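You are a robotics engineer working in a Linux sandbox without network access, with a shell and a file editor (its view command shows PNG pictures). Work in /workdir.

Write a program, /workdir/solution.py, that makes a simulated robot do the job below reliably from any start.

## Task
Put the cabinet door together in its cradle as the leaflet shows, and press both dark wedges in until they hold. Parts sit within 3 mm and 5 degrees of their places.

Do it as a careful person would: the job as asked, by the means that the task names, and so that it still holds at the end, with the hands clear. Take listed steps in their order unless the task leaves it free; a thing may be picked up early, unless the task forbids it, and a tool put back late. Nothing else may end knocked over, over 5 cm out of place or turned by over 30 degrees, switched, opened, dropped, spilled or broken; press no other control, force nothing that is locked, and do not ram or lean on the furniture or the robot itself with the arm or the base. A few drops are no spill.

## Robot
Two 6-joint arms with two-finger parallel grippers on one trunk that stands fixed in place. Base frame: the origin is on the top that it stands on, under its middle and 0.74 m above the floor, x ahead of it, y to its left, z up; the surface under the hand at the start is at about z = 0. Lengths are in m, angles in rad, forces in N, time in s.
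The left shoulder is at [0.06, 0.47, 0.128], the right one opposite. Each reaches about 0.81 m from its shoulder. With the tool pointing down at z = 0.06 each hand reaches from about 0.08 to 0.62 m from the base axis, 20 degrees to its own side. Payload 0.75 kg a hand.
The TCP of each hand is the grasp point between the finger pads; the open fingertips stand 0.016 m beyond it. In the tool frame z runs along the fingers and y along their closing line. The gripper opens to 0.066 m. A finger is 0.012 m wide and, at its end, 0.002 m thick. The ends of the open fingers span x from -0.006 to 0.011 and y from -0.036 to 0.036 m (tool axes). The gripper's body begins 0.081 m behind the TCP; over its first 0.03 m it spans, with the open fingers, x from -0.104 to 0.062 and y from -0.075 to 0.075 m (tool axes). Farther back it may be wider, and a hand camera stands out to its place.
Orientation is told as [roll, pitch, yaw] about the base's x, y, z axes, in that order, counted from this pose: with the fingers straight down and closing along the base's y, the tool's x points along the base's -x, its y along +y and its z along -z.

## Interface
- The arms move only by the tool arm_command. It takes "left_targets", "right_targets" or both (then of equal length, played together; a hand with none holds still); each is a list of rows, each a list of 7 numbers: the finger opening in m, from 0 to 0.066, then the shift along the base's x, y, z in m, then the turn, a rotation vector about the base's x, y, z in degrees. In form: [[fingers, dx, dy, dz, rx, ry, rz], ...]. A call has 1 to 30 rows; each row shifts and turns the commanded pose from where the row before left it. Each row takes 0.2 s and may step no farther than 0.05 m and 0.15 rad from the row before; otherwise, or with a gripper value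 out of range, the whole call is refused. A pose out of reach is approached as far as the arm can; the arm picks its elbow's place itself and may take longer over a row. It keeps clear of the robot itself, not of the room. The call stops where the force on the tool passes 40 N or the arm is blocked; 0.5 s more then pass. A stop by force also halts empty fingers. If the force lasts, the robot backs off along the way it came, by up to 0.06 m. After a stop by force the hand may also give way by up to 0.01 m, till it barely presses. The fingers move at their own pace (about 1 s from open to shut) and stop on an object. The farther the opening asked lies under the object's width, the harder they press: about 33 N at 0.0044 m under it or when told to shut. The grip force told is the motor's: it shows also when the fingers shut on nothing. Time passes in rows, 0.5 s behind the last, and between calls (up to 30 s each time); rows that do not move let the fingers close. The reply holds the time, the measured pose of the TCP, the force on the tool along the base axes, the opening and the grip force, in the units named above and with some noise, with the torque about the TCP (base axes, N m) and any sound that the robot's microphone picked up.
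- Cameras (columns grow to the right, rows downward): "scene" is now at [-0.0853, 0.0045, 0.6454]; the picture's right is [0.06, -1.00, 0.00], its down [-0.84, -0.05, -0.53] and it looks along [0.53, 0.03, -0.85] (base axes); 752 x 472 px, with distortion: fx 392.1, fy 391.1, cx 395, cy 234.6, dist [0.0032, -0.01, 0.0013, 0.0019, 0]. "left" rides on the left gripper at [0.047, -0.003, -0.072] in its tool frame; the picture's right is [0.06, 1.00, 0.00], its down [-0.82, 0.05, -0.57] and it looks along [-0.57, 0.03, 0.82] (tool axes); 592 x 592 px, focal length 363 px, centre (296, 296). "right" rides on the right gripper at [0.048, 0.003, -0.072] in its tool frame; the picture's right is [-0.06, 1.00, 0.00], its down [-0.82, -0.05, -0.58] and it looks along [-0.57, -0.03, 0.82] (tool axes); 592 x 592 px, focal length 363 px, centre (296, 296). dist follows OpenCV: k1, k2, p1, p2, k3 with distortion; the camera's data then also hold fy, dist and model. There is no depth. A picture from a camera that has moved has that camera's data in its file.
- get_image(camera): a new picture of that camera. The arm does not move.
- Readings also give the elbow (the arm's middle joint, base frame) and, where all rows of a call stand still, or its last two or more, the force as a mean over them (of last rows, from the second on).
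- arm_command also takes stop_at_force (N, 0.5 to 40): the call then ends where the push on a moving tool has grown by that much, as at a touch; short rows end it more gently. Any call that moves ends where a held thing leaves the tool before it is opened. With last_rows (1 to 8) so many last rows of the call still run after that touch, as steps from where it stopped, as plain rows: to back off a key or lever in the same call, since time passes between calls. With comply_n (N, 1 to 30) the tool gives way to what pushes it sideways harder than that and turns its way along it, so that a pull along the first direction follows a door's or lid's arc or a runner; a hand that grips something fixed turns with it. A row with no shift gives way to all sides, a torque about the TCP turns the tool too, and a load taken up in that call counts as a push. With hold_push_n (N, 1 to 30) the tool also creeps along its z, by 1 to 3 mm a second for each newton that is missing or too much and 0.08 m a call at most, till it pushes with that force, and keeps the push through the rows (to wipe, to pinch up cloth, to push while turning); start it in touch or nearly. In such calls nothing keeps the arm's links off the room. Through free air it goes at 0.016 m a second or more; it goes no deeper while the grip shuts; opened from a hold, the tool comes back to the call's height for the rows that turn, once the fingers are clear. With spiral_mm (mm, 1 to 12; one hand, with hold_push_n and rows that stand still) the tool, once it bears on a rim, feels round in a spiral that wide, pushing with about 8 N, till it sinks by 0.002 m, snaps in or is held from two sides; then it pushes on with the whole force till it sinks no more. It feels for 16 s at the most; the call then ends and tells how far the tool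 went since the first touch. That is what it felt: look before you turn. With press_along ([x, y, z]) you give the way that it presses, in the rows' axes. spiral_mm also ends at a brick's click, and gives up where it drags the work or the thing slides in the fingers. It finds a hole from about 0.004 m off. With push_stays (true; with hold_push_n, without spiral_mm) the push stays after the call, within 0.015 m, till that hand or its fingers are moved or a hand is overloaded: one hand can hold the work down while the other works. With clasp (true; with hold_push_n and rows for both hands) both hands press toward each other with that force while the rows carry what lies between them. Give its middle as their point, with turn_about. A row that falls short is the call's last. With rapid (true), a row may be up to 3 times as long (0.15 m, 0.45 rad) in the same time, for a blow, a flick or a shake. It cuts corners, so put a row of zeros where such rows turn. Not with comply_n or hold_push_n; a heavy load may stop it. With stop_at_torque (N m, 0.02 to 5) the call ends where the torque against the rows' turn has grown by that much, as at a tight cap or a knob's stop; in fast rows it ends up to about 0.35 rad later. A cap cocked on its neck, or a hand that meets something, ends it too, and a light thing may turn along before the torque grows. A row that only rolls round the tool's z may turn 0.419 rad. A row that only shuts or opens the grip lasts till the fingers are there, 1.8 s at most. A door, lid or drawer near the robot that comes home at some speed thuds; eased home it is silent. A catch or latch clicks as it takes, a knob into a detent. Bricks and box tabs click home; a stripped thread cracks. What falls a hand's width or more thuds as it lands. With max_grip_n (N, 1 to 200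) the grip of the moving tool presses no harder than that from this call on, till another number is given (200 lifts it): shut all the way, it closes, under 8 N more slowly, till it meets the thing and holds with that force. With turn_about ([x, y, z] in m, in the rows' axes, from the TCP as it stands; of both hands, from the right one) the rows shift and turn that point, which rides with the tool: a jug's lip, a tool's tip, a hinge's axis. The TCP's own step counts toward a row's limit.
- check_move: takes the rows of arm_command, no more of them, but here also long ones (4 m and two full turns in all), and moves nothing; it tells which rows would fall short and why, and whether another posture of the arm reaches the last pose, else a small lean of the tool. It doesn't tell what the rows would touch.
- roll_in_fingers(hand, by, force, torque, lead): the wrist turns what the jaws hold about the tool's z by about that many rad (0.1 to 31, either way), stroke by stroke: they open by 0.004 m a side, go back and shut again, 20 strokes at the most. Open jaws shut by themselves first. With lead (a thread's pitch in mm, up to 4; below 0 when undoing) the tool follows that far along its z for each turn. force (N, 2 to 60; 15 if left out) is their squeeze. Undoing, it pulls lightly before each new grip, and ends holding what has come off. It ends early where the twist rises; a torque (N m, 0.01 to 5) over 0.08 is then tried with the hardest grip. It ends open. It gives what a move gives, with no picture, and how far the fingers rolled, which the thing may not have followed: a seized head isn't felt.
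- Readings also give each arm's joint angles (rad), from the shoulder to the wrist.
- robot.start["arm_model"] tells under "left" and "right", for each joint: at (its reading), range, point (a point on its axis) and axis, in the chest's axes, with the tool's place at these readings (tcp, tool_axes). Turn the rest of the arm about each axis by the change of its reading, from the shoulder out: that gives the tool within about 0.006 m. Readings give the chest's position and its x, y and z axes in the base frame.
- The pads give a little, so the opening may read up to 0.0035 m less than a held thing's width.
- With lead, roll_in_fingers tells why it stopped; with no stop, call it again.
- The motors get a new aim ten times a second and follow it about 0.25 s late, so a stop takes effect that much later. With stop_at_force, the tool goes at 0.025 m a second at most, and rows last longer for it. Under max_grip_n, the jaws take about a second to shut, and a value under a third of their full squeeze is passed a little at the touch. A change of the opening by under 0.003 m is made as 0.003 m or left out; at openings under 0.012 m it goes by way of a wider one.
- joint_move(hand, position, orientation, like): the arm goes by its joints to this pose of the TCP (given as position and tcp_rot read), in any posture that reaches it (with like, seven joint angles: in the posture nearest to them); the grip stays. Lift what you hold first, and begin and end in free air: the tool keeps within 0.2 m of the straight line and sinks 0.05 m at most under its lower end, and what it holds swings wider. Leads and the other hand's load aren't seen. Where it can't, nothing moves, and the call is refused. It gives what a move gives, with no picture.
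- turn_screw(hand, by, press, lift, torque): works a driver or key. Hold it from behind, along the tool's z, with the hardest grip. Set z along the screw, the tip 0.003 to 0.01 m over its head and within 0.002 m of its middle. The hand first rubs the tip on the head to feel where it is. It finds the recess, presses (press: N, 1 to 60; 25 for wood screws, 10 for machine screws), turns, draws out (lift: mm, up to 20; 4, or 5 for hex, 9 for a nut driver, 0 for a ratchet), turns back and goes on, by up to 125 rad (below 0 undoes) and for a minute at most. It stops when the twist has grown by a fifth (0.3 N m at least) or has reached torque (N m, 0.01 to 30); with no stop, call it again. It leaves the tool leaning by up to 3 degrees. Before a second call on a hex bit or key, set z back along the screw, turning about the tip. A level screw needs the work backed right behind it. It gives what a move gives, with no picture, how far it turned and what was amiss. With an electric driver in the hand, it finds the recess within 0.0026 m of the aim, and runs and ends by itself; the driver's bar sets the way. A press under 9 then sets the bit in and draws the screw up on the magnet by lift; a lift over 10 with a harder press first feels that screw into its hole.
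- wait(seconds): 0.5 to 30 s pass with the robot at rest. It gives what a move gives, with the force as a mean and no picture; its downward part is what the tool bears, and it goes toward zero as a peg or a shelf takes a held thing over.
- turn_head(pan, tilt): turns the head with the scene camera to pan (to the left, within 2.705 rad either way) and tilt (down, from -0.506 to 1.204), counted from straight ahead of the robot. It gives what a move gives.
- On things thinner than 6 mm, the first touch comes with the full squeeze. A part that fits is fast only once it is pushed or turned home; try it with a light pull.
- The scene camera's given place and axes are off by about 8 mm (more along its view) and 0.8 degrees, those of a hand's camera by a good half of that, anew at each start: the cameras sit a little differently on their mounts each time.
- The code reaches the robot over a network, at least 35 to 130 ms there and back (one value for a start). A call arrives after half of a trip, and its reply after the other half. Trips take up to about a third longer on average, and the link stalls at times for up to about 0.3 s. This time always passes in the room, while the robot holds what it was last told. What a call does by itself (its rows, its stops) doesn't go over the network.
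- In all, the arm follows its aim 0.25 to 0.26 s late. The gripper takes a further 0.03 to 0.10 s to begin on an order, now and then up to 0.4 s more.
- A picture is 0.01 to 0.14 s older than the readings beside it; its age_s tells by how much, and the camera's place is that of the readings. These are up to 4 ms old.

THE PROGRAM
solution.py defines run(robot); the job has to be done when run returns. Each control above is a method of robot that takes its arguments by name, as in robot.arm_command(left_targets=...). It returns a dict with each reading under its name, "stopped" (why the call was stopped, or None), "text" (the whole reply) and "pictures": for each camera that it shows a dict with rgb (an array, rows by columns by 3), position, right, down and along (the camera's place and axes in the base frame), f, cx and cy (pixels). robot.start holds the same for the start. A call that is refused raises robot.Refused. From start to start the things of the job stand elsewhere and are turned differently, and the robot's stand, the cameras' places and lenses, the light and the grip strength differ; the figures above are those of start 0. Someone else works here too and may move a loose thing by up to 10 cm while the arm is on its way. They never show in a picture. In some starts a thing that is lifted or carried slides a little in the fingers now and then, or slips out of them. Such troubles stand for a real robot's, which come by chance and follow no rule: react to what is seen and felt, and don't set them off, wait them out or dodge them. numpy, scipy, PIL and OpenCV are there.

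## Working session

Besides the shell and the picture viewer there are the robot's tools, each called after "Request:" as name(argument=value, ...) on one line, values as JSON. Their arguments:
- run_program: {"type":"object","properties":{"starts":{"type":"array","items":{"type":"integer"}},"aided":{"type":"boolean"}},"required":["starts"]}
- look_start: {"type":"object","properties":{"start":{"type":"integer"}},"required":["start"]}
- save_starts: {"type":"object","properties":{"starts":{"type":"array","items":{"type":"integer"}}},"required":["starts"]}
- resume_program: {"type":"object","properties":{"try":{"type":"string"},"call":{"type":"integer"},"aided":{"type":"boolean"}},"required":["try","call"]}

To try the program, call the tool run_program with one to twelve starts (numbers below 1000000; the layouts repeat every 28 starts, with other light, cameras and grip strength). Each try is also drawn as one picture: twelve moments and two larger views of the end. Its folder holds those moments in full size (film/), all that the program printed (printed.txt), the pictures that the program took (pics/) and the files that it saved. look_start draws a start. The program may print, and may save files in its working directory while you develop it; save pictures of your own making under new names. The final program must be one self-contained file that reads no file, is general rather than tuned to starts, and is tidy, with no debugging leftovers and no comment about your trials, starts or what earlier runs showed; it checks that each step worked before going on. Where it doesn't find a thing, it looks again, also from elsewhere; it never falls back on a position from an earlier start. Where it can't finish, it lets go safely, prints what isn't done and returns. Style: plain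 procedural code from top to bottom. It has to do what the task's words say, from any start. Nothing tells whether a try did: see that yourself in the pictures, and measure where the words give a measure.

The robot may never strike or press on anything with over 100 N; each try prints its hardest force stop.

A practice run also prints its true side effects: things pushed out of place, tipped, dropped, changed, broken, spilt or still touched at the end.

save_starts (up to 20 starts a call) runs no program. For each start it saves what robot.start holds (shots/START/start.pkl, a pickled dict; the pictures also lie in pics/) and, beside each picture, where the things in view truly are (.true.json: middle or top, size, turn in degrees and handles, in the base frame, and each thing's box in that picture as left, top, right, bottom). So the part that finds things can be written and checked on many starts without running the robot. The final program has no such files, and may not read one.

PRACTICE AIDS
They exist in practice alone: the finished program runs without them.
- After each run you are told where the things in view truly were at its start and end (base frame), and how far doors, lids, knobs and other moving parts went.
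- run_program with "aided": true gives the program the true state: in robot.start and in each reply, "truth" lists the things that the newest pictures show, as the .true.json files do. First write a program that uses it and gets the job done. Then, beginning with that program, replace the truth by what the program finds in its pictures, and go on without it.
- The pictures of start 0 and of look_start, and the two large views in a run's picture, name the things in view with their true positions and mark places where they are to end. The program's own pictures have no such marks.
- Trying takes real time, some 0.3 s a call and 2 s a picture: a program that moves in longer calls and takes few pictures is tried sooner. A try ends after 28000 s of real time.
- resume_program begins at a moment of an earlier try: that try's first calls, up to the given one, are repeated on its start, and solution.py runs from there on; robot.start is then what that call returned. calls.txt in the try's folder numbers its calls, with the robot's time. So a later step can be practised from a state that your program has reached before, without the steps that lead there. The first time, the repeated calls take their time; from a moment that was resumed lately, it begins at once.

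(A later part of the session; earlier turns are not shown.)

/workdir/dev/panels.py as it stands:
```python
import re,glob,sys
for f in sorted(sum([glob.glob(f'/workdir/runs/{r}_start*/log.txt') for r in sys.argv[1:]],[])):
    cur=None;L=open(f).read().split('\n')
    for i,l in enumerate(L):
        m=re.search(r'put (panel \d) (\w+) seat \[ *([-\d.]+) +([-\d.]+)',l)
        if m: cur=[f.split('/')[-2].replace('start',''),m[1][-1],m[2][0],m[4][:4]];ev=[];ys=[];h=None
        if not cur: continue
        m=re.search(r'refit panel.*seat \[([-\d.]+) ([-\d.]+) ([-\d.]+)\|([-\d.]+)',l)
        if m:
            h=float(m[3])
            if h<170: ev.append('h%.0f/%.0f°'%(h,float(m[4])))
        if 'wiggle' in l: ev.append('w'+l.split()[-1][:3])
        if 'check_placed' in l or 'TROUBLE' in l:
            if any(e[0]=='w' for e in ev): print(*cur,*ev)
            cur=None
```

```bash
cd /workdir && cat src/i_job.py
```

```text
# ---------------------------------------------------------------- putting parts in

def plan_put(job, arm):
    """The best seat for the part as it is held now, or None."""
    kind = job["things"][arm["held"]]["kind"]
    flips = np.array(SYMMETRIES[kind])
    plans = []
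    for seat in seats_for(job, kind):
        index, joints, cost = seat_holds(job, arm, arm["held"], seat, flips @ inverse(arm["grip"]),
                                         np.full(len(flips), arm["width"]))
        plans += [{"cost": cost[k], "seat": seat, "flip": flips[index[k]], "joints": joints[k]}
                  for k in range(len(index))]
    return min(plans, key=lambda plan: plan["cost"] + 3 * length(plan["seat"][:3, 3] - SHOULDER[arm["hand"]])
               * (kind == "wedge"), default=None)


def watch(job, arm, name, frame, points, keep_off=()):
    """Takes the free hand to where its camera best adds to the scene camera in placing these points of a part."""
    body, others, marks = (SHAPES[job["things"][name]["kind"]], frame), bodies_of(job, name), jig_points(job)
    scene = {**job["scene lens"], "pose": job["scene"][0], "robot": arm_bodies(job["arms"][OTHER[arm["hand"]]])}
    known = np.linalg.inv(spread_of(0.003, 0.03)) + sharpness(scene, body, others) / 4
    points = apply(frame, points)
    carries = np.array([carried_to(frame[:3, 3], point)[:3] for point in points])

    def liking(view, joints):
        doubt = carries @ np.linalg.inv(known + sharpness(view, body, others)) @ np.swapaxes(carries, 1, 2)
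        blur = np.einsum("nii,i->", doubt, [1, 1, 0.2]) / len(points) + 0.0002 ** 2
        return 0.5 * showing(view, marks, bodies_of(job)).mean() - 0.6 * np.log(blur)

    around = np.vstack([points + offset for offset in job["rng"].normal(size=(16, 3)) * [0.006, 0.008, 0.006]])
    for near in 0.4 * np.ptp(around, axis=0).max() + np.array([0.13, 0.22, 0.33]):
        views = look_at(job, arm, around + [0, 0, 0.012], (near, near + 0.11), liking, [name], keep_off)
        if views:
            break
    return views


def tips_of(thing):
    """How far each of the part's leading points is from its place in the door, along the seat's axes."""
    tips = np.array(FITS[thing["kind"]]["tips"])
    return apply(inverse(thing["seat"]) @ thing["pose"], tips) - tips


def height_of(thing):
    return tips_of(thing)[:, 2]


def astray(thing):
    return np.abs(tips_of(thing)[:, :2]).max()


def line_up(job, arm, watcher, rim):
    """Brings the held part's leading points just over a rim that they have to pass."""
    thing = job["things"][arm["held"]]
    fit = FITS[thing["kind"]]
    for _ in range(4):
        if hand_room(job, arm, fit["release"], arm["width"]) < -0.001:
            raise RuntimeError(f"the {thing['kind']} has turned too far in the hand")
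        settle(job, arm, thing["seat"] @ shift(z=rim + 0.004) @ inverse(arm["grip"]),
               apply(arm["grip"], fit["tips"]), (1, 1, 0.3))
        before = tips_of(thing)
        measure_held(job, arm, pictures(job, watcher["hand"], "scene"))
        if np.abs(before - tips_of(thing)).max() < 0.001:
            return


def wiggle(job, arm, thing, height, radius):
    """Moves the part round in small circles while it bears lightly on what has stopped it."""
    twist = radius / PITCH if thing["kind"] == "upper stile" else 0
    follow(job, arm, [thing["seat"] @ shift(radius * np.cos(angle) * (not twist or angle < 7), radius * np.sin(angle), height)
                      @ turn(z=twist * np.cos(angle) * (angle > 7)) @ inverse(arm["grip"])
                      for angle in np.arange(17) * np.pi / 4] + [thing["seat"] @ shift(z=height) @ inverse(arm["grip"])])


def lower(job, arm, thing, stop, radius):
    """Lowers the lined-up part to this height. Where it catches or is turned aside, it ends after a wiggle."""
    fit = FITS[thing["kind"]]
    height, stalls = height_of(thing).mean(), 0
    while height > stop + 0.001 and stalls < 3:
        near_rim = any(-0.006 < height - rim < 0.012 for rim in fit["rims"])
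        aim = max(height - (0.005 if near_rim else 0.01), stop - 0.002)
        edge_toward(job, arm, thing["seat"] @ shift(z=aim) @ inverse(arm["grip"]), apply(arm["grip"], fit["tips"]),
                    (1, 1, 0.7), False)
        if height - height_of(thing).mean() < 0.3 * (height - aim) or astray(thing) > 0.004:
            if height > stop + 0.003:
                return wiggle(job, arm, thing, max(aim, height - 0.007), radius)
            stalls += 1
        height = height_of(thing).mean()


def pass_rim(job, arm, watcher, rim):
    """Takes a panel just past a rim. A corner that catches turns it in the hand; then it is lifted and set aside."""
    thing = job["things"][arm["held"]]
    for _ in range(5):
        lower(job, arm, thing, rim - 0.004, 0.0017)
        measure_held(job, arm, pictures(job, watcher["hand"], "scene"))
        heights = height_of(thing)
        if heights.max() < rim - 0.001:
            return True
        line_up(job, arm, watcher, max(rim, heights.max()))
        arm["grip"] = arm["grip"] @ shift(y=np.clip(0.3 * (heights[1] - heights[0]), -0.0008, 0.0008))
    return False


def ease_in(job, arm, watcher):
    """Lowers the part to where it is checked, and looks at it after each catch. Gives True if it is in its slot."""
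    thing = job["things"][arm["held"]]
    check, rims = FITS[thing["kind"]]["check"], FITS[thing["kind"]]["rims"]
    if thing["kind"] == "panel" and not all(pass_rim(job, arm, watcher, rim) for rim in rims[:2]):
        return False
    for radius in (0.0017, 0.0023, 0.0029, 0.0029, 0.0017):
        lower(job, arm, thing, check, radius)
        measure_held(job, arm, pictures(job, watcher["hand"], "scene"))
        if length(difference(thing["pose"], thing["seat"])[3:]) > 0.12 or astray(thing) > 0.008:
            break
        if height_of(thing).max() < check + 0.005:
            return True
    return False


def hand_room(job, arm, height, opening):
    """The clearance that the arm would have with its part at this height over the seat."""
    tool = job["things"][arm["held"]]["seat"] @ shift(z=height) @ inverse(arm["grip"])
    joints = postures(arm["hand"], tool, arm["errors"])[int(arm["joints"][4] < 0)]
    return room_for(arm, joints, bodies_of(job, arm["held"]), opening)[0] if np.isfinite(joints).all() else -1


def lowest_free(job, arm):
    """How low the held part can be taken before the hand comes too near the door."""
    height = FITS[job["things"][arm["held"]]["kind"]]["release"]
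    while height > 0.005 and hand_room(job, arm, height - 0.002, arm["width"] + 0.01) > 0.003:
        height -= 0.002
    return height


def draw_out(job, arm):
    """Lifts the held part straight up if it stands in the door."""
    thing = job["things"][arm["held"]]
    corners = np.vstack(SHAPES[thing["kind"]]["solids"])
    for seat in seats_for(job, thing["kind"]):
        height = apply(thing["pose"], corners)[:, 2].min() - apply(seat, corners)[:, 2].min()
        rise = FITS[thing["kind"]]["rims"][0] + HOVER - height
        if length(thing["pose"][:2, 3] - seat[:2, 3]) < 0.02 and 0.008 < rise < 0.2:
            steer(job, arm, shift(z=rise) @ tool_of(arm))


def put(job, arm, plan):
    """Lines the held part up over its seat, lowers it in and lets go."""
    name, watcher = arm["held"], job["arms"][OTHER[arm["hand"]]]
    thing, seat = job["things"][name], plan["seat"]
    fit = FITS[thing["kind"]]
    arm["grip"] = arm["grip"] @ plan["flip"]
    thing["seat"] = seat
    park(job, watcher)
    travel(job, arm, plan["joints"][-1])
    planned = thing["pose"]
    views = watch(job, watcher, name, planned, fit["tips"], [body for at in plan["joints"] for body in arm_bodies(arm, at)])
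    measure_held(job, arm, pictures(job, arm["hand"]), views + pictures(job, "scene"))
    check_unmoved(thing, planned, inverse(arm["grip"]), 2)
    for _ in range(3):
        line_up(job, arm, watcher, fit["rims"][0])
        if ease_in(job, arm, watcher):
            break
        draw_out(job, arm)
    else:
        arm["failed"].append(seat @ shift(z=fit["release"]) @ inverse(arm["grip"]))
        raise RuntimeError(f"the {thing['kind']} doesn't go in")
    thing["pose"] = seat @ shift(z=height_of(thing).mean())
    arm["grip"] = inverse(tool_of(arm)) @ thing["pose"]
    lower(job, arm, thing, lowest_free(job, arm), 0.0012)
    arm["held"] = None
    thing.update(state="placed", pushes=0, puts=thing["puts"] + 1, pose=seat @ shift(z=height_of(thing).mean() / 2))
    set_fingers(job, arm, widest(arm, plan["joints"][:2], arm["width"], bodies_of(job, name)))
    back_off(job, arm)
    check_placed(job, name, pictures(job, *HANDS, "scene"))


def check_placed(job, name, views):
    """Measures how high a part stands in the door. One that has left its slot counts as loose again."""
    thing = job["things"][name]
    thing["pose"] = thing["seat"] @ shift(z=max(height_of(thing).mean(), 0))
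    doubt = own_spread(thing["seat"], np.array([0.0005, 0.0007, 0.003]), np.array([0.015, 0.005, 0.005]))
    if refit(job, name, [[view for view in views if view.get("fitted")]], doubt) < 1:
        lose(job, name)
    if not in_slot(thing):
        thing["state"] = "loose"
        raise RuntimeError(f"the {thing['kind']} stands askew")


def push_home(job, name):
    """Presses on the top of a placed part, on the side that stands higher, with the shut fingertips."""
    thing = job["things"][name]
    fit = FITS[thing["kind"]]
    top = np.r_[0, fit["push"][0] * np.sign(fit["tips"][height_of(thing).argmax()][1]), SHAPES[thing["kind"]]["high"][2]]
    thing["pushes"] += 1
    plan = cheapest(touches(job, name, pose(thing["seat"][:3, :3], apply(thing["pose"], top)), np.zeros(3)))
    if not plan:
        raise RuntimeError(f"the {thing['kind']} can't be reached from above")
    arm, watcher = plan["arm"], job["arms"][OTHER[plan["arm"]["hand"]]]
    park(job, watcher)
    set_fingers(job, arm, 0)
    travel(job, arm, plan["joints"][0])
    views = watch(job, watcher, name, thing["pose"], [top], [body for at in plan["joints"] for body in arm_bodies(arm, at)])
    check_placed(job, name, views + pictures(job, arm["hand"], "scene"))
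    touch, snaps = pose(thing["seat"][:3, :3], apply(thing["pose"], top)) @ plan["tool"], job["snaps"]
    try:
        feel_down(job, arm, touch, height_of(thing).max() + 0.003)
        for share in (0.5, 0.7, 0.9, 1, 1, 0.3):
            if thing["kind"] == "wedge" and job["snaps"] == snaps:
                top[1] -= 0.0008        # it only snaps fast if its head doesn't lean outward
            press(job, arm, thing["seat"] @ shift(*top) @ plan["tool"], fit["push"][1] * share)
    finally:
        thing["fast"] |= job["snaps"] > snaps
        steer(job, arm, shift(z=BACK_OFF) @ touch)
    thing["pose"] = shift(z=-height_of(thing).mean() / 2) @ thing["pose"]
    check_placed(job, name, pictures(job, *HANDS, "scene"))


def seated(thing):
    """Whether the part is down in its seat, and a wedge also has snapped fast."""
    if thing["state"] != "placed" or thing["kind"] == "wedge":
        return thing["state"] == "placed" and thing["fast"] and height_of(thing).max() < 0.0035
    return height_of(thing).mean() < 0.0025 and height_of(thing).max() < 0.0035


# ---------------------------------------------------------------- the job

STEPS = [["rail 1", "rail 2", "rail 3"], ["panel 1", "panel 2"], ["upper stile"], ["wedge 1", "wedge 2"]]
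PUSHES = 2              # on a part that stands proud, before it is taken out and put in anew
ROUNDS = 70             # of work on the door, of which about 22 are needed if nothing goes wrong


def lying_on(job, name):
    """The loose things that would be lifted along with this one."""
    thing = job["things"][name]
    points = apply(thing["pose"], SHAPES[thing["kind"]]["points"])
    lifted = np.vstack([points + [0, 0, lift] for lift in (0.008, 0.02, 0.035)])
    return [other for other, loose in job["things"].items()
            if other != name and loose["state"] == "loose" and loose["pose"][2, 3] > thing["pose"][2, 3] - 0.005
            and loose["kind"] in RAILS and within(SHAPES["rail"], apply(inverse(loose["pose"]), lifted), -0.002).any()]


def hemmed_in(job, name):
    """Whether the growing door would keep the hands from taking this part well."""
    thing = job["things"][name]
    tools, widths, costs = GRASPS[thing["kind"]]
    around, least = bodies_of(job, *(other for other in LOOSE if other != "leaflet")), []
    for bodies in (around, around + door_to_come(job, thing["kind"])):
        found = [holds(arm, thing["pose"] @ tools, widths, lift_for(thing), bodies) for arm in job["arms"].values()]
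        least.append(min((cost + costs[index]).min(initial=9) for index, _, cost in found))
    return least[1] > least[0] + 0.4


def in_the_way(job):
    """Whether the upper stile should be moved aside now, before the door grows beside it."""
    stile = job["things"]["upper stile"]
    return stile["moves"] < 2 and not lying_on(job, "upper stile") and hemmed_in(job, "upper stile")


def take_one(job, names):
    """Picks up one of the named parts: the uppermost first, and before others one that the door would hem in."""
    things = job["things"]
    order = sorted(names, key=lambda name: 0.01 * things[name]["misses"] + len(lying_on(job, name))
                   - things[name]["pose"][2, 3] - 0.03 * (things[name]["kind"] in RAILS and hemmed_in(job, name)))
    for name in order:
        if things[name]["kind"] == "wedge" and things[name]["tumbled"]:
            read_taper(job, name)
        lying = things[name]["pose"][2, 3] < 0.025
        plan = not (lying and things[name]["misses"] > 2) and plan_pick(job, name)
        if plan:
            return pick(job, name, plan)
        plan = things[name]["misses"] < 5 and plan_scoop(job, name)
        if plan:
            return scoop(job, name, plan)
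    drag(job, order[0])


def deliver(job, arm):
    """Puts the held part into the door, after handing it over where this hold won't do."""
    name, thing = arm["held"], job["things"][arm["held"]]
    thing["tries"] += 1
    draw_out(job, arm)
    if thing["tries"] > 4:
        thing.update(kind=LOOSE.get(name, thing["kind"]), tumbled=True)
        return set_down(job, arm)
    if thing["kind"] == "rail" or (thing["kind"] == "upper stile" and thing["tumbled"]):
        read_grooves(job, arm)
    for _ in range(5):
        taker = job["arms"][OTHER[arm["hand"]]]
        plan = plan_put(job, arm)
        if plan and plan["cost"] < HAND_OVER:
            return put(job, arm, plan)
        better = plan_hand_over(job, arm, good_grasps(job, taker, name))
        if plan and not better:
            return put(job, arm, plan)
        if not better and thing["kind"] != "wedge":
            better = plan_hand_over(job, arm, GRASPS[thing["kind"]])
        if not better:
            break
        hand_over(job, arm, better)
        arm = taker
    set_down(job, arm)
    raise RuntimeError(f"no hold was found with which the {thing['kind']} can be put in")


def plan_relay(job, name, waiting):
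    """How to take a wedge on from its slot to the other one, where the next wedge would be hard to bring."""
    thing = job["things"][name]
    if thing["kind"] != "wedge" or thing["pushes"] or not waiting:
        return None
    taken, free, stock = (frame[:3, 3] for frame in (thing["seat"], seats_for(job, "wedge")[0],
                                                     job["things"][waiting[0]]["pose"]))
    if length(free - stock) < length(taken - stock):
        return None
    onward = plan_pick(job, name, hands=[min(HANDS, key=lambda hand: length(SHOULDER[hand] - free))])
    direct = plan_pick(job, waiting[0])
    return onward if onward and not (direct and direct["cost"] < onward["cost"] + 0.4) else None


def unfinished(thing):
    """Whether there is still something to be tried with this part."""
    tried_all = thing["state"] == "placed" and thing["pushes"] >= PUSHES and (thing["puts"] >= 4 or thing["fast"])
    return not seated(thing) and not tried_all


def build_door(job):
    """Does the next thing toward the finished door. Gives True once there is nothing more to do."""
    things = job["things"]
    holder = next((arm for arm in job["arms"].values() if arm["held"]), None)
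    if not holder and any(thing["state"] == "lost" for thing in things.values()):
        check_loose(job)
    step = next((names for names in STEPS if any(unfinished(things[name]) for name in names)), [])
    proud = [name for name in step if things[name]["state"] == "placed" and unfinished(things[name])]
    waiting = [name for name in step if things[name]["state"] != "placed"]
    if holder and holder["held"] not in step:
        set_down(job, holder)
    elif holder:
        deliver(job, holder)
    elif proud and things[proud[0]]["pushes"] >= PUSHES:
        things[proud[0]]["state"] = "loose"
    elif proud:
        relay = plan_relay(job, proud[0], waiting)
        if relay:
            park(job, job["arms"][OTHER[relay["arm"]["hand"]]])
            pick(job, proud[0], relay)
        else:
            push_home(job, proud[0])
    elif waiting:
        if check_loose(job):
            return False
        aside = things["upper stile"]["state"] == "loose" and "upper stile" not in step and in_the_way(job)
        plan = aside and plan_pick(job, "upper stile", onward=False)
        if plan:
            pick(job, "upper stile", plan)
        else:
            take_one(job, waiting)
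    return not (holder or step) and not check_loose(job)


def clear_hands(job):
    for arm in job["arms"].values():
        if arm["held"]:
            draw_out(job, arm)
            set_down(job, arm)
    for arm in job["arms"].values():
        park(job, arm)
    return True


def persist(job, step, most):
    """Repeats a step until it tells that its work is done, and begins it anew after a trouble."""
    for _ in range(most):
        try:
            for arm in job["arms"].values():
                if not arm["held"] and arm["opening"] == 0 and arm["width"] > 0.003:
                    set_fingers(job, arm, arm["width"] + 0.012)
            if step(job):
                return True
        except RuntimeError as trouble:
            print(f"Trouble: {trouble}.")
    return False


def run(robot):
    job = begin(robot)
    if persist(job, find_jig, 3) and persist(job, survey, 3):
        persist(job, build_door, ROUNDS)
    clear = persist(job, clear_hands, 5)
    missing = [name for names in STEPS for name in names if name not in job["things"] or not seated(job["things"][name])]
    print(f"Not done: {', '.join(missing)}." if missing else "The door is together and both wedges hold.")
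    if not clear:
        print("Not done: taking the hands clear.")
```

```bash
cd /workdir && cat dev/z_debug.py && cat dev/fdrop.py && cat dev/fake.py | head -150 && cat dev/lc.sh dev/lg.sh dev/sub.py
```

```text
# ================= debug layer =================
import pickle,time,traceback,sys,warnings
np.set_printoptions(precision=2,suppress=True,linewidth=220)
LOG=open('log.txt','w');DB={'n':0,'clock':0,'depth':0,'views':[],'calls':[],'job':None,'t0':time.time(),'truth':None}
def log(*a): print('%4d %6.1f'%(DB['n'],DB['clock']),' '*DB['depth'],*a,file=LOG,flush=True)
def mm(d): return '[%s|%s]'%(' '.join('%.1f'%x for x in d[:3]*1000),' '.join('%.1f'%x for x in np.degrees(d[3:])))
class Wrap:
    def __init__(s,r): s.r=r;s.start=r.start;s.Refused=r.Refused
    def __getattr__(s,k):
        def f(**a):
            DB['n']+=1
            try: rep=getattr(s.r,k)(**a)
            except s.Refused as e: DB['n']-=1;log('REFUSED',k,str(e)[:200]);raise
            DB['clock']=rep.get('clock',DB['clock'])
            if rep.get('truth'): DB['truth']=rep['truth']
            if k!='get_image':
                DB['calls'].append((DB['n'],k,a,{x:y for x,y in rep.items() if x not in('pictures','text','truth')},{h:(m['aim'].copy(),m['lead'].copy()) for h,m in DB['job']['arms'].items()} if DB['job'] else None))
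                if rep['stopped']: log('STOPPED',k,rep['stopped'])
                t=[l for l in rep['text'].split('\n') if any(w in l.lower() for w in ('sound','heard','click','thud','short'))]
                if t: log('TEXT',' '.join(t)[:200])
            return rep
        return f
def traced(name,show=lambda *a,**k:'',after=None,check=False):
    f=globals()[name]
    def g(*a,**k):
        if check: checkpoint(name)
        log(name,show(*a,**k));DB['depth']+=1
        try:
            r=f(*a,**k)
            if after: log('->',after(r,*a,**k))
            return r
        except RuntimeError as e: raise
        finally: DB['depth']-=1
    globals()[name]=g
def checkpoint(name):
    job=DB['job'];pickle.dump({k:v for k,v in job.items() if k!='robot'},open('ck_%04d.pkl'%DB['n'],'wb'));dump()
def dump(): pickle.dump({'views':DB['views'],'calls':DB['calls']},open('log.pkl','wb'))
NAME={id(s):k for k,s in SHAPES.items()}
_fit_camera,_snap,_fit_body,_begin,_run=fit_camera,snap,fit_body,begin,run
def fit_camera(view,fixed,others,start,doubt,rng):
    r=_fit_camera(view,fixed,others,start,doubt,rng);DB['cam']='s%.2f n%d %s'%(r['support'],r['count'],mm(difference(r['pose'],start)));return r
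def snap(job,camera):
    DB['cam']='';v=_snap(job,camera);v['n']=DB['n'];log('snap',camera,DB['cam'],'' if v.get('fitted') else 'UNFIT')
    DB['views'].append({**{k:x for k,x in v.items() if k not in('image','robot')},'camera':camera,'robot':[(NAME[id(s)],T) for s,T in v['robot']],'things':{k:dict(t) for k,t in job['things'].items()}});return v
def fit_body(views,shape,others,start,doubt,rng):
    r=_fit_body(views,shape,others,start,doubt,rng);DB.setdefault('fits',[]).append((views[0].get('n'),r['support'],r['worth'],r['count']));return r
_refit=refit
def refit(job,name,groups,doubt):
    DB['fits']=[];t=job['things'][name];b=t['pose'];r=_refit(job,name,groups,doubt);views=sum(groups,[])
    log('refit',name,r,' '.join('%d:s%.2f w%.2f n%d'%max([f for f in DB['fits'] if f[0]==g[0]['n']],key=lambda f:f[1]+f[2]) for g in groups if g),'moved',mm(difference(t['pose'],b)),('seat '+mm(difference(inverse(t['seat'])@t['pose'],pose()))) if 'seat' in t else t['pose'][:3,3]*1000)
    for v in DB['views'][-4:]:
        if v['n'] in [u['n'] for u in views]: v['things'][name]=dict(t)
    return r
def begin(robot):
    if RESUME:
        job=pickle.load(open(RESUME,'rb'));job.setdefault('snaps',0);[a.setdefault('failed',[]) for a in job['arms'].values()];[t.setdefault(k,0) for t in job['things'].values() for k in('tries','misses','moves','pushes','puts','fast','tumbled')];job['robot']=robot;DB['n']=int(RESUME[-8:-4])
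        globals().update(find_jig=lambda j:True,survey=lambda j:True)
    else: job=_begin(robot)
    DB['job']=job;return job
def desc(g): return 'cl%s ap%s pin%s'%('xyz'[np.abs(g[:3,1]).argmax()],np.round(g[:3,2],1),np.round(apply(g,PINCH)*1000).astype(int))
traced('find_jig',after=lambda r,job:job['jig'][:2,3]*1000);traced('survey',after=lambda r,job:[a['errors']*1000 for a in job['arms'].values()])
traced('find',lambda v,s,*a:NAME[id(s)],lambda r,*a:r and 'score %.2f s%.2f w%.2f n%d %s'%(r['score'],r['support'],r['worth'],r['count'],r['pose'][:3,3]*1000))
traced('take_one',lambda job,n,**k:n);traced('deliver');traced('set_down')
traced('pick',lambda job,n,p:'%s %s %s cost %.1f'%(n,p['arm']['hand'],desc(p['grasp']),p['cost']))
traced('hand_over',lambda job,g,p:'to %s %s'%(p['arm']['hand'],desc(p['grasp'])))
traced('close_on',after=lambda r,job,n,p:'width %.4f'%p['arm']['width'])
traced('put',lambda job,a,p:'%s %s seat %s cost %.1f'%(a['held'],a['hand'],p['seat'][:3,3]*1000,p['cost']))
traced('push_home',lambda job,n:n);traced('lower');traced('check_placed')
traced('groove_contrast',after=lambda r,*a:r)
traced('settle',after=lambda r,*a,**k:'%.1f'%(r*1000))
_steer,_press=steer,press
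def steer(job,arm,goal,*a,**k):
    b=difference(goal,tool_of(arm));_steer(job,arm,goal,*a,**k);log('steer',arm['hand'][0],mm(b),'miss',mm(difference(tool_of(arm),goal)),'F',arm['force'].round(0))
_edge=edge_toward
def edge_toward(job,arm,goal,pts,*a):
    e=lambda:((apply(tool_of(arm),pts)-apply(goal,pts))*1000).round(1).tolist();b=e();r=_edge(job,arm,goal,pts,*a)
    if r: log('edge',b,'->',e(),'F',arm['force'].round(0))
    return r
traced('wiggle',lambda j,a,t,h,r:'%.1f'%(h*1000),lambda r,j,a,t,*x:height_of(t)*1000)
def press(job,arm,p,f):
    b=tool_of(arm);_press(job,arm,p,f);log('press [%.0f]'%f,'moved',mm(difference(tool_of(arm),b)),'F',arm['force'].round(0),'off',((apply(tool_of(arm),FINGERTIP)-apply(p,FINGERTIP))*1000).round(1))
_build=build_door
class Done(Exception): pass
def build_door(job):
    checkpoint('fit')
    if STOP_AFTER and seated(job['things'][STOP_AFTER]): raise Done
    try: return _build(job)
    except RuntimeError as e:
        DB['troubles']=DB.get('troubles',0)+1;log('TROUBLE',e)
        if DB['troubles']>TROUBLES: print('stop:',e);raise Done
        raise
def truth_near(T):
    t=min(DB['truth'] or [],key=lambda t:length(t['centre']-T[:3,3]),default=None)
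    return t and 'truth %s %s tilt %.0f yaw %.0f'%(t['name'],np.round((t['centre']-T[:3,3])*1000,1),t['tilt'],t['yaw'])
traced('find',lambda *a:'',lambda r,*a:r and truth_near(r['pose']))
traced('feel_down',after=lambda r,job,arm,*a:apply(tool_of(arm),FINGERTIP)*1000)
traced('recall',lambda job,n,v:n,lambda r,job,n,v:r and job['things'][n]['state'])
traced('drag',lambda job,n:n);traced('scoop',lambda job,n,p:'%s %s %s cost %.1f open %.3f'%(n,p['arm']['hand'],desc(p['grasp']),p['cost'],p['opening']),lambda r,job,n,p:p['arm']['width'])
def drop_now(job):
    arm=[a for a in job['arms'].values() if a['held']][0];log('TEST DROP');arm['opening']=.066
    try: send(job,arm,[arm['aim']])
    except RuntimeError: pass
    n=arm['held']
    if n: arm['held']=None;job['things'][n].update(state='lost',tumbled=True)
    raise RuntimeError('test drop')
_pick=pick
def pick(job,name,plan):
    _pick(job,name,plan)
    if name in DROP:
        d=DROP.pop(name);arm=plan['arm']
        steer(job,arm,shift(z=d[2])@tool_of(arm));steer(job,arm,shift(*d[:2])@tool_of(arm)@turn(x=d[3]));drop_now(job)
import os
START=int(os.getcwd().split('start')[-1]) if 'start' in os.getcwd() else 0
if RANDOM:
    _r=np.random.default_rng(START);PLAN={n:(_r.uniform(2,11) if _r.random()<.85 else _r.uniform(11,30)) for n in _r.choice(sum(STEPS,[]),RANDOM,replace=False,p=np.array([1,1,1,2,2,3,2,2])/14)}
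    log('PLAN',PLAN);_close,_swing,_send=close_on,swing,send
    def close_on(job,name,plan):
        _close(job,name,plan)
        if name in PLAN: DB['drop']=(name,DB['clock']+PLAN.pop(name)-.5)
    def due(arm,ahead): return arm['held'] and DB.get('drop') and DB['drop'][0]==arm['held'] and DB['clock']+ahead>=DB['drop'][1]
    def swing(job,arm,goal,splits=0):
        if due(arm,3):
            DB['drop']=None;_swing(job,arm,arm['joints']+_r.uniform(.1,1)*(goal-arm['joints']));drop_now(job)
        return _swing(job,arm,goal,splits)
    def send(job,arm,aims):
        if due(arm,0): DB['drop']=None;drop_now(job)
        return _send(job,arm,aims)
if START in WRONG:
    RACKS.update({1:{'panel rack':(-0.1,-0.42)},2:{'wedge block':(-.1,.25)},3:{'panel rack':(0.2,0.3),'wedge block':(-.1,.25),'rail rack':(0.2,-.35)}}[WRONG[START]]);JIG.update(RACKS)
traced('pass_rim',lambda j,a,w,r:r,lambda r,*a:r)
def run(robot):
    try: _run(Wrap(robot))
    except Done: pass
    except Exception: traceback.print_exc(file=LOG);print(traceback.format_exc()[-600:])
    checkpoint('end');log('end');print('calls',DB['n'],'clock %.0f real %.0f cpu %.0f'%(DB['clock'],time.time()-DB['t0'],time.process_time()))
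# offline: dropped part recovery. python dev/fdrop.py kind n seed
import sys;KIND,N,SEED=sys.argv[1],int(sys.argv[2]),int(sys.argv[3])
exec(open('/workdir/dev/fake.py').read().split("if __name__")[0])
_sc=scoop
def scoop(job,n,p): job['robot'].next_width=.0062;OUT.append('S%s%.1f(%s)'%(p['arm']['hand'][0],p['cost'],np.round(apply(p['grasp'],PINCH)*1000).astype(int)));_sc(job,n,p)
rng=np.random.default_rng(SEED)
for it in range(N):
    st=int(rng.choice([1,1,6,14,7,20,22]));OUT=[];t0=time.time()
    R=Fake(st);job=begin(R);job['jig'],job['things']=layout(st);job['scene']=(view_of(R.start['pictures']['scene'])['pose'],None);th=job['things']
    for t in th.values(): t.update(tries=0,misses=0,moves=0,pushes=0,puts=0,fast=False,tumbled=False)
    for a in job['arms'].values(): R.q[a['hand']]=PARKED.copy();read_arm(a,R.reply());a['aim']=PARKED.copy()
    job['floor']=0
    name={'wedge':'wedge 2','panel':'panel 2','stile':'upper stile'}[KIND]
    for names in STEPS:
        for n in names:
            if n==name: break
            if n not in th: th[n]=dict(th['rail 1'])
            ss=seats_for(job,th[n]['kind']);s=ss[0];th[n].update(pose=s,seat=s,state='placed',fast=True)
        else: continue
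        break
    t=th[name];shape=SHAPES[t['kind']];home=t['pose'][:3,3].copy()
    while True:
        rest=[turn(y=np.pi/2),turn(y=-np.pi/2),turn(x=np.pi/2+.0624),turn(x=-np.pi/2-.0624)][rng.integers(4 if KIND=='wedge' else 2)]
        T=turn(z=rng.uniform(-np.pi,np.pi))@rest if KIND!='stile' else turn(z=rng.normal()*.2)@t['pose']@rest
        T[:3,3]=home+rng.normal(size=3)*(.1 if KIND=='panel' else .06 if KIND=='wedge' else .03);T[2,3]=-(T[2,:3]@np.vstack(shape['solids']).T).min()
        P=apply(T,shape['points'])
        if gaps_to(bodies_of(job,name)+POLE+[base_of(a) for a in job['arms'].values()],P[None],np.zeros(len(P)))[0]>.002 and P[:,1].min()>-.57: break
    t.update(pose=T,tumbled=True)
    def step(job):
        return t['state']=='placed' or build_door(job)
    ok=persist(job,step,8)
    print(st,(T[:3,3]).round(3),' '.join(OUT),'' if ok else 'FAIL','| cpu %.0f'%(time.time()-t0),flush=True)
# offline kinematic test: python dev/fake.py 0 1 2 ...
exec(open('/workdir/dev/lib.py').read())
import types,traceback
def all_truth(st):
    out={}
    for s in (st,st+28):
        for f in glob.glob(f'/workdir/shots/{s}/pics/*.true.json'):
            for t in json.load(open(f))['things']: out[t['name'],tuple(np.round(t['centre'],2))]=t
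    o=[]
    for t in out.values():
        if not any(u['name']==t['name'] and length(np.subtract(u['centre'],t['centre']))<.01 for u in o): o.append(t)
    return o
def layout(st):
    tr=all_truth(st);C=cradle_of(tr);th=jig_things(C);n=0;rails=[]
    for t in tr:
        yaw=rotation([0,0,np.radians(t['yaw']+90)]);c=list(t['centre'])
        if t['name']=='door leaflet': c[2]=0;th['leaflet']=dict(kind='leaflet',pose=pose(yaw,c),state='loose')
        if t['name']=='upper stile': th['upper stile']=dict(kind='upper stile',pose=pose(yaw,c),state='loose')
        if 'rail' in t['name']: rails.append(t)
    for t in sorted(rails,key=lambda t:t['centre'][2]):
        n+=1;yaw=rotation([0,0,np.radians(t['yaw']+90)]);c=t['centre'];tl=np.radians(t['tilt'])
        if abs(c[2]-.0225)<.002 and t['tilt']>87: cands=[pose(rotation([0,0,np.radians(t['yaw']+a)])@rotation([np.pi/2,0,0]),c) for a in (0,)]
        else: cands=[pose(yaw@rotation([0,s*tl,0]),c) for s in (1,-1)]
        B=[(SHAPES[x['kind']],x['pose']) for x in th.values()]
        def pen(T):
            P=apply(T,SHAPES['rail']['points']);g=gaps_to(B,P[:,None],np.zeros(1));return np.minimum(g,0).sum()+np.minimum(P[:,2],0).sum()
        T=max(cands,key=pen);th[f'rail {n}']=dict(kind='rail',pose=T,state='loose',true=t['name'],pen=pen(T))
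    return C,th
class Fake:
    class Refused(Exception): pass
    def __init__(s,st):
        s.start=pickle.load(open(f'/workdir/shots/{st}/start.pkl','rb'));s.n=0;s.t=0;s.next_width=0
        s.q={h:np.delete(s.start[h+'_joint angles'],2) for h in HANDS};s.w={h:.066 for h in HANDS}
    def reply(s):
        s.n+=1;r={'stopped':None}
        for h in HANDS: r.update({h+'_joint angles':np.insert(s.q[h],2,0),h+'_position':tool_pose(h,s.q[h],NO_ERRORS)[:3,3],h+'_width':s.w[h],h+'_contact_force':[0,0,0]})
        return r
    def wait(s,seconds): s.t+=seconds;return s.reply()
    def joint_move(s,hand,position,orientation,like): s.q[hand]=np.delete(like,2);s.t+=2;return s.reply()
    def arm_command(s,**k):
        (h,rows),=k.items();h=h.split('_')[0];T=tool_pose(h,s.q[h],NO_ERRORS);s.t+=.5+.2*len(rows)
        for r in rows:
            T=nudged(T,np.r_[r[1:4],np.radians(r[4:])]);s.w[h]=r[0] if r[0]>0 else s.next_width
        q=postures(h,T[None],NO_ERRORS)[int(s.q[h][4]<0),0]
        if np.isfinite(q).all(): s.q[h]=q
        else: print('  fake: unreachable row')
        return s.reply()
FRICTION=FRICTION*0+1e-9
def sag(arm,j): return np.zeros(6)
NP=[0]
def snap(job,camera):
    NP[0]+=1
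    return {**job['scene lens'],'pose':job['scene'][0] if camera=='scene' else camera_model(job['arms'][camera],job['arms'][camera]['joints'])[0],'robot':[],'camera':camera}
def refit(job,name,views,doubt):
    t=job['things'][name]
    if t['state']=='placed': t['pose']=t['seat']@shift(z=.001)
    return 1
def check_loose(job):
    for t in job['things'].values():
        if t['state']=='lost': t['state']='loose'
    for a in job['arms'].values(): park(job,a)
def groove_contrast(job,name,view,pts):
  side=np.sign(pts.mean((0,1)).sum())
  if name=='upper stile': return .5*(side<0)
  return .5 if job['things'][name]['true']=='middle rail' or side==job['things'][name].setdefault('side',job['rng'].choice([1,-1])) else 0
def fit_body(views,shape,others,start,doubt,rng):
    FB[0]+=1;ok=(FB[0]-1)%8<2
    if FB[0]%8==1: OUT.append('o%s'%np.abs(unit(views[0]['pose'][:3,3]-start[:3,3])@start[:3,:2]).round(1))
    return {'pose':start,'support':.5+.4*ok,'worth':.5}
FB=[0]
def press(job,arm,p,f): job['snaps']+=1
_drag=drag
def drag(job,n):
    job['robot'].next_width=0;b=job['things'][n]['pose'][:3,3];_drag(job,n);OUT.append('{drag %s}'%(job['things'][n]['pose'][:3,3]-b).round(2))
def desc(g): return 'cl%s ap%s pin%s'%('xyz'[np.abs(g[:3,1]).argmax()],np.round(g[:3,2],1),np.round(apply(g,PINCH)*1000).astype(int))
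_close=close_on
def close_on(job,name,plan):
    job['robot'].next_width=plan['width']-.0005
    OUT.append('%s%s'%(plan['arm']['hand'][0].upper(),'(%.1f)'%plan['cost'] if 'cost' in plan else '>'))
    if VERB: print('   grasp',name,plan['arm']['hand'],desc(plan['grasp']),'toolz',(job['things'][name]['pose']@plan['grasp'])[:3,2].round(2),'open %.3f'%plan['arm']['opening'])
    _close(job,name,plan)
_put=put
def put(job,arm,plan):
    OUT.append('[%s %.2f %.1f]'%(job['things'][arm['held']]['kind'][:3],(inverse(job['jig'])@plan['seat'])[1,3],plan['cost']))
    if VERB: print('   put toolz',tool_pose(arm['hand'],plan['joints'][1],NO_ERRORS)[:3,2].round(2),plan['joints'][1].round(2))
    _put(job,arm,plan)
_ho=hand_over
def hand_over(job,g,p):
    OUT.append('<%.0f'%(1000*hands_apart(p['grasp'][None],p['width'],inverse(g['grip']),g['width'])[0]));_ho(job,g,p)
_lf=lowest_free
def lowest_free(job,a):
    r=_lf(job,a)
    if r>0: OUT.append('v%.0f'%(r*1000))
    return r
_sd=set_down
def set_down(job,arm):
    n=arm['held'];_sd(job,arm);OUT.append('{down %s %s}'%(n,job['things'][n]['pose'][:3,3].round(2)))
_watch=watch
def watch(job,arm,name,frame,points,keep):
    v=_watch(job,arm,name,frame,points,keep);points=apply(frame,points)
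    if not v: OUT.append('NOVIEW')
    elif VERB: print('   watch from',(v[0]['pose'][:3,3]-points.mean(0)).round(2))
    return v
_push=push_home
def push_home(job,name):
    job['robot'].next_width=0;job['things'][name]['pushed']=1;_push(job,name)
VERB='-v' in sys.argv;TROUBLES=1
_travel=travel
def travel(job,arm,goal):
    try: _travel(job,arm,goal)
    except RuntimeError:
        B=obstacles_for(job,arm);N=[k for k,t in job['things'].items() if k!=arm['held']]+['o']*6
        for q in (arm['joints'],goal):
            g=[room_for(arm,q,[b],arm['width'],load_of(job,arm))[0] for b in B];print('   route',q.round(2),'%.1f'%(min(g)*1000),N[np.argmin(g)],'self %.1f'%(1000*room_for(arm,q,[],arm['width'],load_of(job,arm))[0]),[f.name for f in traceback.extract_stack()][-4:-1])
        raise
if __name__=='__main__':
  for st in [int(a) for a in sys.argv[1:] if a[0]!='-']:
    OUT=[];t0=time.time();NP[0]=0
    R=Fake(st);job=begin(R);job['jig'],job['things']=layout(st);job['scene']=(view_of(R.start['pictures']['scene'])['pose'],None)
    try:
        for a in job['arms'].values():
            swing(job,a,a['joints']-[0,.3,0,0,0,0])
        for a in job['arms'].values(): park(job,a)
        job['floor']=0
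        LOOSE={k:0 for k in job['things'] if k[:4] in('leaf','uppe') or k in('rail 1','rail 2','rail 3')}
        for t in job['things'].values(): t.update(tries=0,misses=0,moves=0,pushes=0,puts=0,fast=False,tumbled=False)
        ALL=globals().setdefault('ALL',STEPS);STEPS=[[n for n in s if n in job['things']] for s in ALL]
        if not persist(job,build_door,26): OUT.append('FAIL')
    except RuntimeError as e: OUT.append('FAIL %s'%e)
    print(st,job['jig'][:2,3],len(job['things']),'pen%.2f'%min(t.get('pen',0) for t in job['things'].values()),' '.join(OUT),'| cpu %.0f calls %d pics %d t %.0f'%(time.time()-t0,R.n,NP[0],R.t),flush=True)
#!/bin/bash
# lc.sh RUN from to : very compact log
/workdir/dev/lg.sh $1 $2 $3 | grep -vE "recall|-> None|-> False|find $|press|pass_rim|-> True" | sed -E 's/ moved \[[^]]*\]//; s/ +/ /g; s/refit/rf/; s/take_one.*/take/' | cut -c1-${4:-130}
#!/bin/bash
# lg.sh RUN from to [all]
f=/workdir/runs/$1/log.txt
if [ -n "$4" ]; then awk -v a=$2 -v b=$3 '$1>=a && $1<=b' $f | cut -c1-210; else awk -v a=${2:-0} -v b=${3:-99999} '$1>=a && $1<=b' $f | grep -vE "^ *[0-9]+ +[0-9.]+ +(steer|snap|edge|settle|groove_c|close_on|deliver|check_placed|lower|REFUSED|-> [0-9.]+$)" | sed -E 's/^ *([0-9]+) +[0-9.]+ +/\1 /' | cut -c1-200; fi
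def sub(f,a,b,n=1):
    f=f if f.startswith('/') else '/workdir/'+f
    s=open(f).read(); assert a in s,(f,a); open(f,'w').write(s.replace(a,b) if n==0 else s.replace(a,b,n))
```

```bash
cd /workdir && export OMP_NUM_THREADS=1 OPENBLAS_NUM_THREADS=1; python dev/panels.py 023 | tail -40; ls runs | tail -30; cat dev/ov.py
```

```text
023_117 1 r -48. h166/-0° h121/-0° h20/-1° w12.
023_119 2 l 66.3 h167/0° h124/1° h14/-0° w6.7
023_123 1 r -41. w172 w172 h161/-1° h125/-0° h19/-4°
023_125 1 r -33. h167/0° h122/-0° h18/0° w11.
023_126 2 r 4.51 w171 h169/-0° h124/-1° h15/-0°
023_128 2 l 107. h168/-0° h125/4° h133/-0° h121/0° h12/-1° w6.9
020_start77
020_start79
020_start80
020_start81
020_start82
021_start71
022_start103
022_start106
022_start107
022_start108
022_start110
022_start111
022_start60
022_start84
022_start87
022_start88
022_start94
022_start99
023_start113
023_start114
023_start117
023_start118
023_start119
023_start120
023_start121
023_start123
023_start124
023_start125
023_start126
023_start128
# overlay: python dev/ov.py RUN thing n1 n2 ... [-z scale] : crops round the thing with edge samples
exec(open('/workdir/dev/lib.py').read())
from PIL import Image
def load_view(run,n,L=None):
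    L=L or pickle.load(open(f'/workdir/runs/{run}/log.pkl','rb'))
    v=dict([v for v in L['views'] if v['n']==n][0])
    fs=sorted(glob.glob(f'/workdir/runs/{run}/pics/[0-9]*_*.png'),key=lambda f:int(os.path.basename(f).split('_')[0]))
    fs=[f for f in fs if not os.path.basename(f).startswith('000')]
    f=fs[[u['n'] for u in L['views']].index(n)+len(fs)-len(L['views'])]
    j=json.load(open(f[:-4]+'.json'));j['rgb']=np.array(Image.open(f).convert('RGB'))
    v['image']=view_of(j)['image'];v['robot']=[(SHAPES[k],T) for k,T in v['robot']];return v
if __name__=='__main__':
    run,name=sys.argv[1:3];ims=[];L=pickle.load(open(f'/workdir/runs/{run}/log.pkl','rb'))
    for n in [int(a) for a in sys.argv[3:] if a[0]!='-']:
        v=load_view(run,n,L);job={'things':v['things']}
        if name=='all': im=dots(v,bodies_of(job),range(len(bodies_of(job))));ims.append(im);continue
        t=v['things'][name];B=[(SHAPES[t['kind']],t['pose'])]+bodies_of(job,name)
        px,d=project(v,apply(t['pose'],B[0][0]['points']));px=np.clip(px[d>.02],0,v['size']-1)
        c=(px.min(0)+px.max(0))/2;r=max(np.ptp(px,axis=0).max()/2+15,40);s=240/r
        S=max(1,int(np.ceil(s)));im=dots(v,B,[0],S) if '-raw' not in sys.argv else cv2.resize(np.clip(v['image'],0,255).astype(np.uint8),None,fx=S,fy=S,interpolation=cv2.INTER_CUBIC)
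        im=cv2.warpAffine(im,np.array([[s/S,0,240-s*c[0]],[0,s/S,240-s*c[1]]]),(480,480));ims.append(im)
    grid(ims,min(len(ims),3))
```

```bash
cd /workdir && for s in 117 118 119 124 123 113 114; do echo "== $s"; grep -E "TEST DROP|TROUBLE" runs/023_start$s/log.txt | sed -E 's/^ *([0-9]+) +[0-9.]+ +/\1 /' | cut -c1-80 | uniq -f1 -c | head -12; done
```

```text
== 117
      1 280 TEST DROP
      1 281 TROUBLE test drop
      1 816 TEST DROP
      1 817 TROUBLE test drop
      1 1229 TROUBLE the wedge is not where it was
     18 1438 TROUBLE the wedge lies where the fingers can't take it
== 118
      1 142 TROUBLE the rail has shifted
      1 308 TEST DROP
      1 309 TROUBLE test drop
      1 718 TEST DROP
      1 719 TROUBLE test drop
      1 888 TROUBLE a move was stopped: stopped in row 9 (right hand): the force on the 
      1 902 TROUBLE the wedge is not where it was
      1 948 TROUBLE a move was stopped: stopped in row 9 (right hand): the force on the 
      1 963 TROUBLE the wedge is not where it was
      2 996 TROUBLE the wedge lies where the fingers can't take it
      1 1059 TROUBLE a move was stopped: stopped in row 9 (right hand): the force on the
      1 1072 TROUBLE the wedge is not where it was
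== 119
      1 652 TEST DROP
      1 653 TROUBLE test drop
      1 694 TEST DROP
      1 695 TROUBLE test drop
     19 737 TROUBLE the wedge lies where the fingers can't take it
== 124
      1 647 TEST DROP
      1 648 TROUBLE test drop
      3 697 TROUBLE the fingers did not get hold of the wedge
      1 772 TEST DROP
      1 773 TROUBLE test drop
      1 899 TROUBLE the fingers did not get hold of the wedge
      1 908 TROUBLE the wedge has shifted
      1 933 TROUBLE the fingers did not get hold of the wedge
      3 947 TROUBLE the wedge is not where it was
     10 1191 TROUBLE the wedge lies where the fingers can't take it
== 123
      1 86 TEST DROP
      1 87 TROUBLE test drop
      1 632 TEST DROP
      1 633 TROUBLE test drop
      3 674 TROUBLE the upper stile can't be made out in the hand
      4 689 TROUBLE a move was stopped: stopped (right hand): the force on the tool pass
      1 706 TROUBLE the upper stile is not where it was
      1 975 TROUBLE the wedge is not where it was
      7 1071 TROUBLE the fingers did not get hold of the wedge
      1 1212 TROUBLE the wedge has shifted
      1 1224 TROUBLE the wedge is not where it was
      1 1248 TROUBLE the wedge has shifted
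== 113
      1 207 TEST DROP
      1 208 TROUBLE test drop
     20 307 TROUBLE the rail can't be found
== 114
      1 200 TEST DROP
      1 201 TROUBLE test drop
      1 754 TEST DROP
      1 755 TROUBLE test drop
      1 975 TROUBLE the wedge is not where it was
      1 1054 TROUBLE a move was stopped: stopped in row 7 (right hand): the force on the
      1 1065 TROUBLE the wedge is not where it was
```

```bash
cd /workdir && grep -E "^ *[0-9]+ +[0-9.]+ +-> score" runs/023_start124/log.txt | tail -12 | cut -c1-120; ls runs/023_start124/ck* | tail -20 | xargs -n1 basename | tr '\n' ' '; cat dev/lib.py | head -40
```

```text
  59   71.9     -> score 1.08 s0.79 w0.57 n377 [158.1   45.99  10.11]
  59   71.9     -> score 1.00 s0.87 w0.67 n268 [ 82.93 162.11   9.75]
 662  724.1    -> score 0.85 s0.37 w0.33 n32 [ 400.39 -402.03   36.19]
 668  732.0    -> score 0.92 s0.65 w0.43 n137 [ 326.63 -369.17   60.28]
1011 1155.8    -> score 0.87 s0.00 w0.00 n0 [477.78  80.75  37.68]
1015 1162.7    -> score 0.79 s0.74 w0.53 n63 [315.86  81.51 216.63]
1040 1195.4    -> score 0.94 s0.79 w0.42 n64 [304.42 -55.41 220.39]
1152 1395.3    -> score 0.84 s0.55 w0.38 n28 [332.68 -78.58 201.21]
1158 1403.7    -> score 0.77 s0.46 w0.24 n75 [292.44  21.98 219.52]
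1166 1415.8    -> score 0.72 s0.63 w0.35 n35 [348.48  15.95 130.31]
1174 1426.5    -> score 0.74 s0.47 w0.31 n109 [341.32 -71.94 185.22]
1180 1436.5    -> score 0.86 s0.76 w0.55 n80 [300.4  -67.84 215.8 ]
ck_0874.pkl ck_0899.pkl ck_0908.pkl ck_0933.pkl ck_0947.pkl ck_0998.pkl ck_1024.pkl ck_1068.pkl ck_1107.pkl ck_1139.pkl ck_1191.pkl ck_1196.pkl ck_1198.pkl ck_1200.pkl ck_1202.pkl ck_1204.pkl ck_1206.pkl ck_1208.pkl ck_1210.pkl ck_1212.pkl import sys,pickle,glob,json,time,os
SRC=sorted(glob.glob('/workdir/src/[a-z]_*.py'))
for f in SRC: exec(compile(open(f).read(),f,'exec'),globals())
np.set_printoptions(precision=3,suppress=True,linewidth=200)
def grid(ims,cols,path='/workdir/v/a.png',scale=1):
    h=max(i.shape[0] for i in ims);w=max(i.shape[1] for i in ims);rows=(len(ims)+cols-1)//cols
    o=np.zeros((rows*h,cols*w,3),np.uint8)
    for k,i in enumerate(ims): o[k//cols*h:k//cols*h+i.shape[0],k%cols*w:k%cols*w+i.shape[1]]=i
    cv2.imwrite(path,cv2.resize(o,None,fx=scale,fy=scale,interpolation=cv2.INTER_AREA)[...,::-1])
def truth_of(st): return json.load(open(f'/workdir/shots/{st}/pics/000_scene.true.json'))['things']
def cradle_of(truth):
    low=[t for t in truth if t['name']=='lower stile']
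    c=low[0]['centre'] if low else np.round(np.mean([t['centre'] for t in truth if 'panel' in t['name']],0)-[.051,-.33,0],3)
    return shift(c[0],c[1])
def true_bodies(truth):
    C=cradle_of(truth);b={k:(SHAPES[k],C@shift(*v)) for k,v in JIG.items()}
    for i,t in enumerate(truth):
        k={'upper stile':'upper stile','end rail':'rail','middle rail':'rail','raised panel':'panel','dark wedge':'wedge','door leaflet':'leaflet'}.get(t['name'])
        R=rotation([0,0,np.radians(t['yaw']+90)])@rotation([0,np.radians(t['tilt'] if t['tilt']>5 else 0),0]);c=list(t['centre'])
        if k=='leaflet': c[2]=0
        if k: b[k+str(i)]=(SHAPES[k],pose(R,c))
    return b
def outline(im,C,f,c,bodies,col=(0,255,0)):
    for sh,T in bodies:
        for s in sh['solids']:
            X=apply(inverse(C)@T,s)
            if (X[:,2]<.005).any(): continue
            cv2.polylines(im,[cv2.convexHull(np.clip((X[:,:2]/X[:,2:]*f+c),-3000,3000).astype(np.int32))],True,col,1)
    return im
def dots(view,bodies,numbers,scale=1):
    im=cv2.resize(np.clip(view['image'],0,255).astype(np.uint8),None,fx=scale,fy=scale,interpolation=cv2.INTER_CUBIC);s=edge_samples(view,bodies,numbers,2)
    if len(s['points']):
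        o,w=edges_near(view,s,4)
        for uv,g in zip(s['pixels'],((np.abs(o)<1)&(w>.2)).any(1)): cv2.circle(im,tuple(int(round(x)) for x in (uv+.5)*scale-.5),0 if scale<2 else 1,(0,255,0) if g else (255,0,255),-1)
    return im
```

```bash
cd /workdir && export OMP_NUM_THREADS=1 OPENBLAS_NUM_THREADS=1; dev/lc.sh 023_start124 640 700 120 | head -30; grep -E "snap" runs/023_start124/log.txt | awk '$1>=648 && $1<=697' | cut -c1-60; python dev/ov.py 023_start124 "wedge 1" 668 2>&1 | tail -1
```

```text
640 -> width 0.0062
644 rf wedge 1 0 643:s0.00 w0.00 n0 [ 244.46 -307.8 69.12]
644 put wedge 1 right seat [ 309.43 -185.18 215.5 ] cost 0.0
647 TEST DROP
648 TEXT heard: thud
648 TROUBLE test drop
662 find wedge
662 -> score 0.85 s0.37 w0.33 n32 [ 400.39 -402.03 36.19]
668 find wedge
668 -> score 0.92 s0.65 w0.43 n137 [ 326.63 -369.17 60.28]
670 take
679 rf wedge 1 1 674:s0.66 w0.39 n115 seat [-11.0 183.6 -159.3|54.6 88.1 -93.6]
679 pick wedge 1 right cly ap[ 0.9 -0. 0.5] pin[-7 0 14] cost 3.7
685 rf wedge 1 1 684:s0.69 w0.58 n23 685:s0.58 w0.45 n47 seat [-10.9 183.7 -159.3|54.6 88.1 -93.6]
697 TROUBLE the fingers did not get hold of the wedge
 651  710.0  snap scene s0.90 n216 [-0.0 0.0 -0.0|0.0 0.0 -0
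 656  715.4  snap left s0.87 n156 [-0.0 -0.3 0.1|0.0 0.0 -0.
 661  721.8  snap right s0.73 n339 [-0.0 0.1 0.1|0.0 -0.0 0.
 666  729.3  snap right s0.96 n139 [-0.2 0.3 -0.1|0.0 -0.0 -
 670  735.2  snap scene s0.89 n218 [-0.0 0.0 -0.0|-0.0 -0.0 
 674  739.7   snap right s0.84 n155 [0.4 -0.1 -0.2|0.0 -0.0 
 679  746.0   snap right s0.97 n222 [0.2 0.2 -0.4|0.0 -0.0 -
 684  755.4    snap scene s0.91 n216 [-0.0 0.0 -0.0|0.0 -0.0
 685  755.4    snap right s0.78 n148 [-0.1 0.4 -0.4|0.1 -0.0
IndexError: list index out of range
```

```bash
cd /workdir && export OMP_NUM_THREADS=1 OPENBLAS_NUM_THREADS=1; python dev/ov.py 023_start124 "wedge 1" 674 679 685 -raw 2>&1 | tail -1
```

```text
(no output)
```

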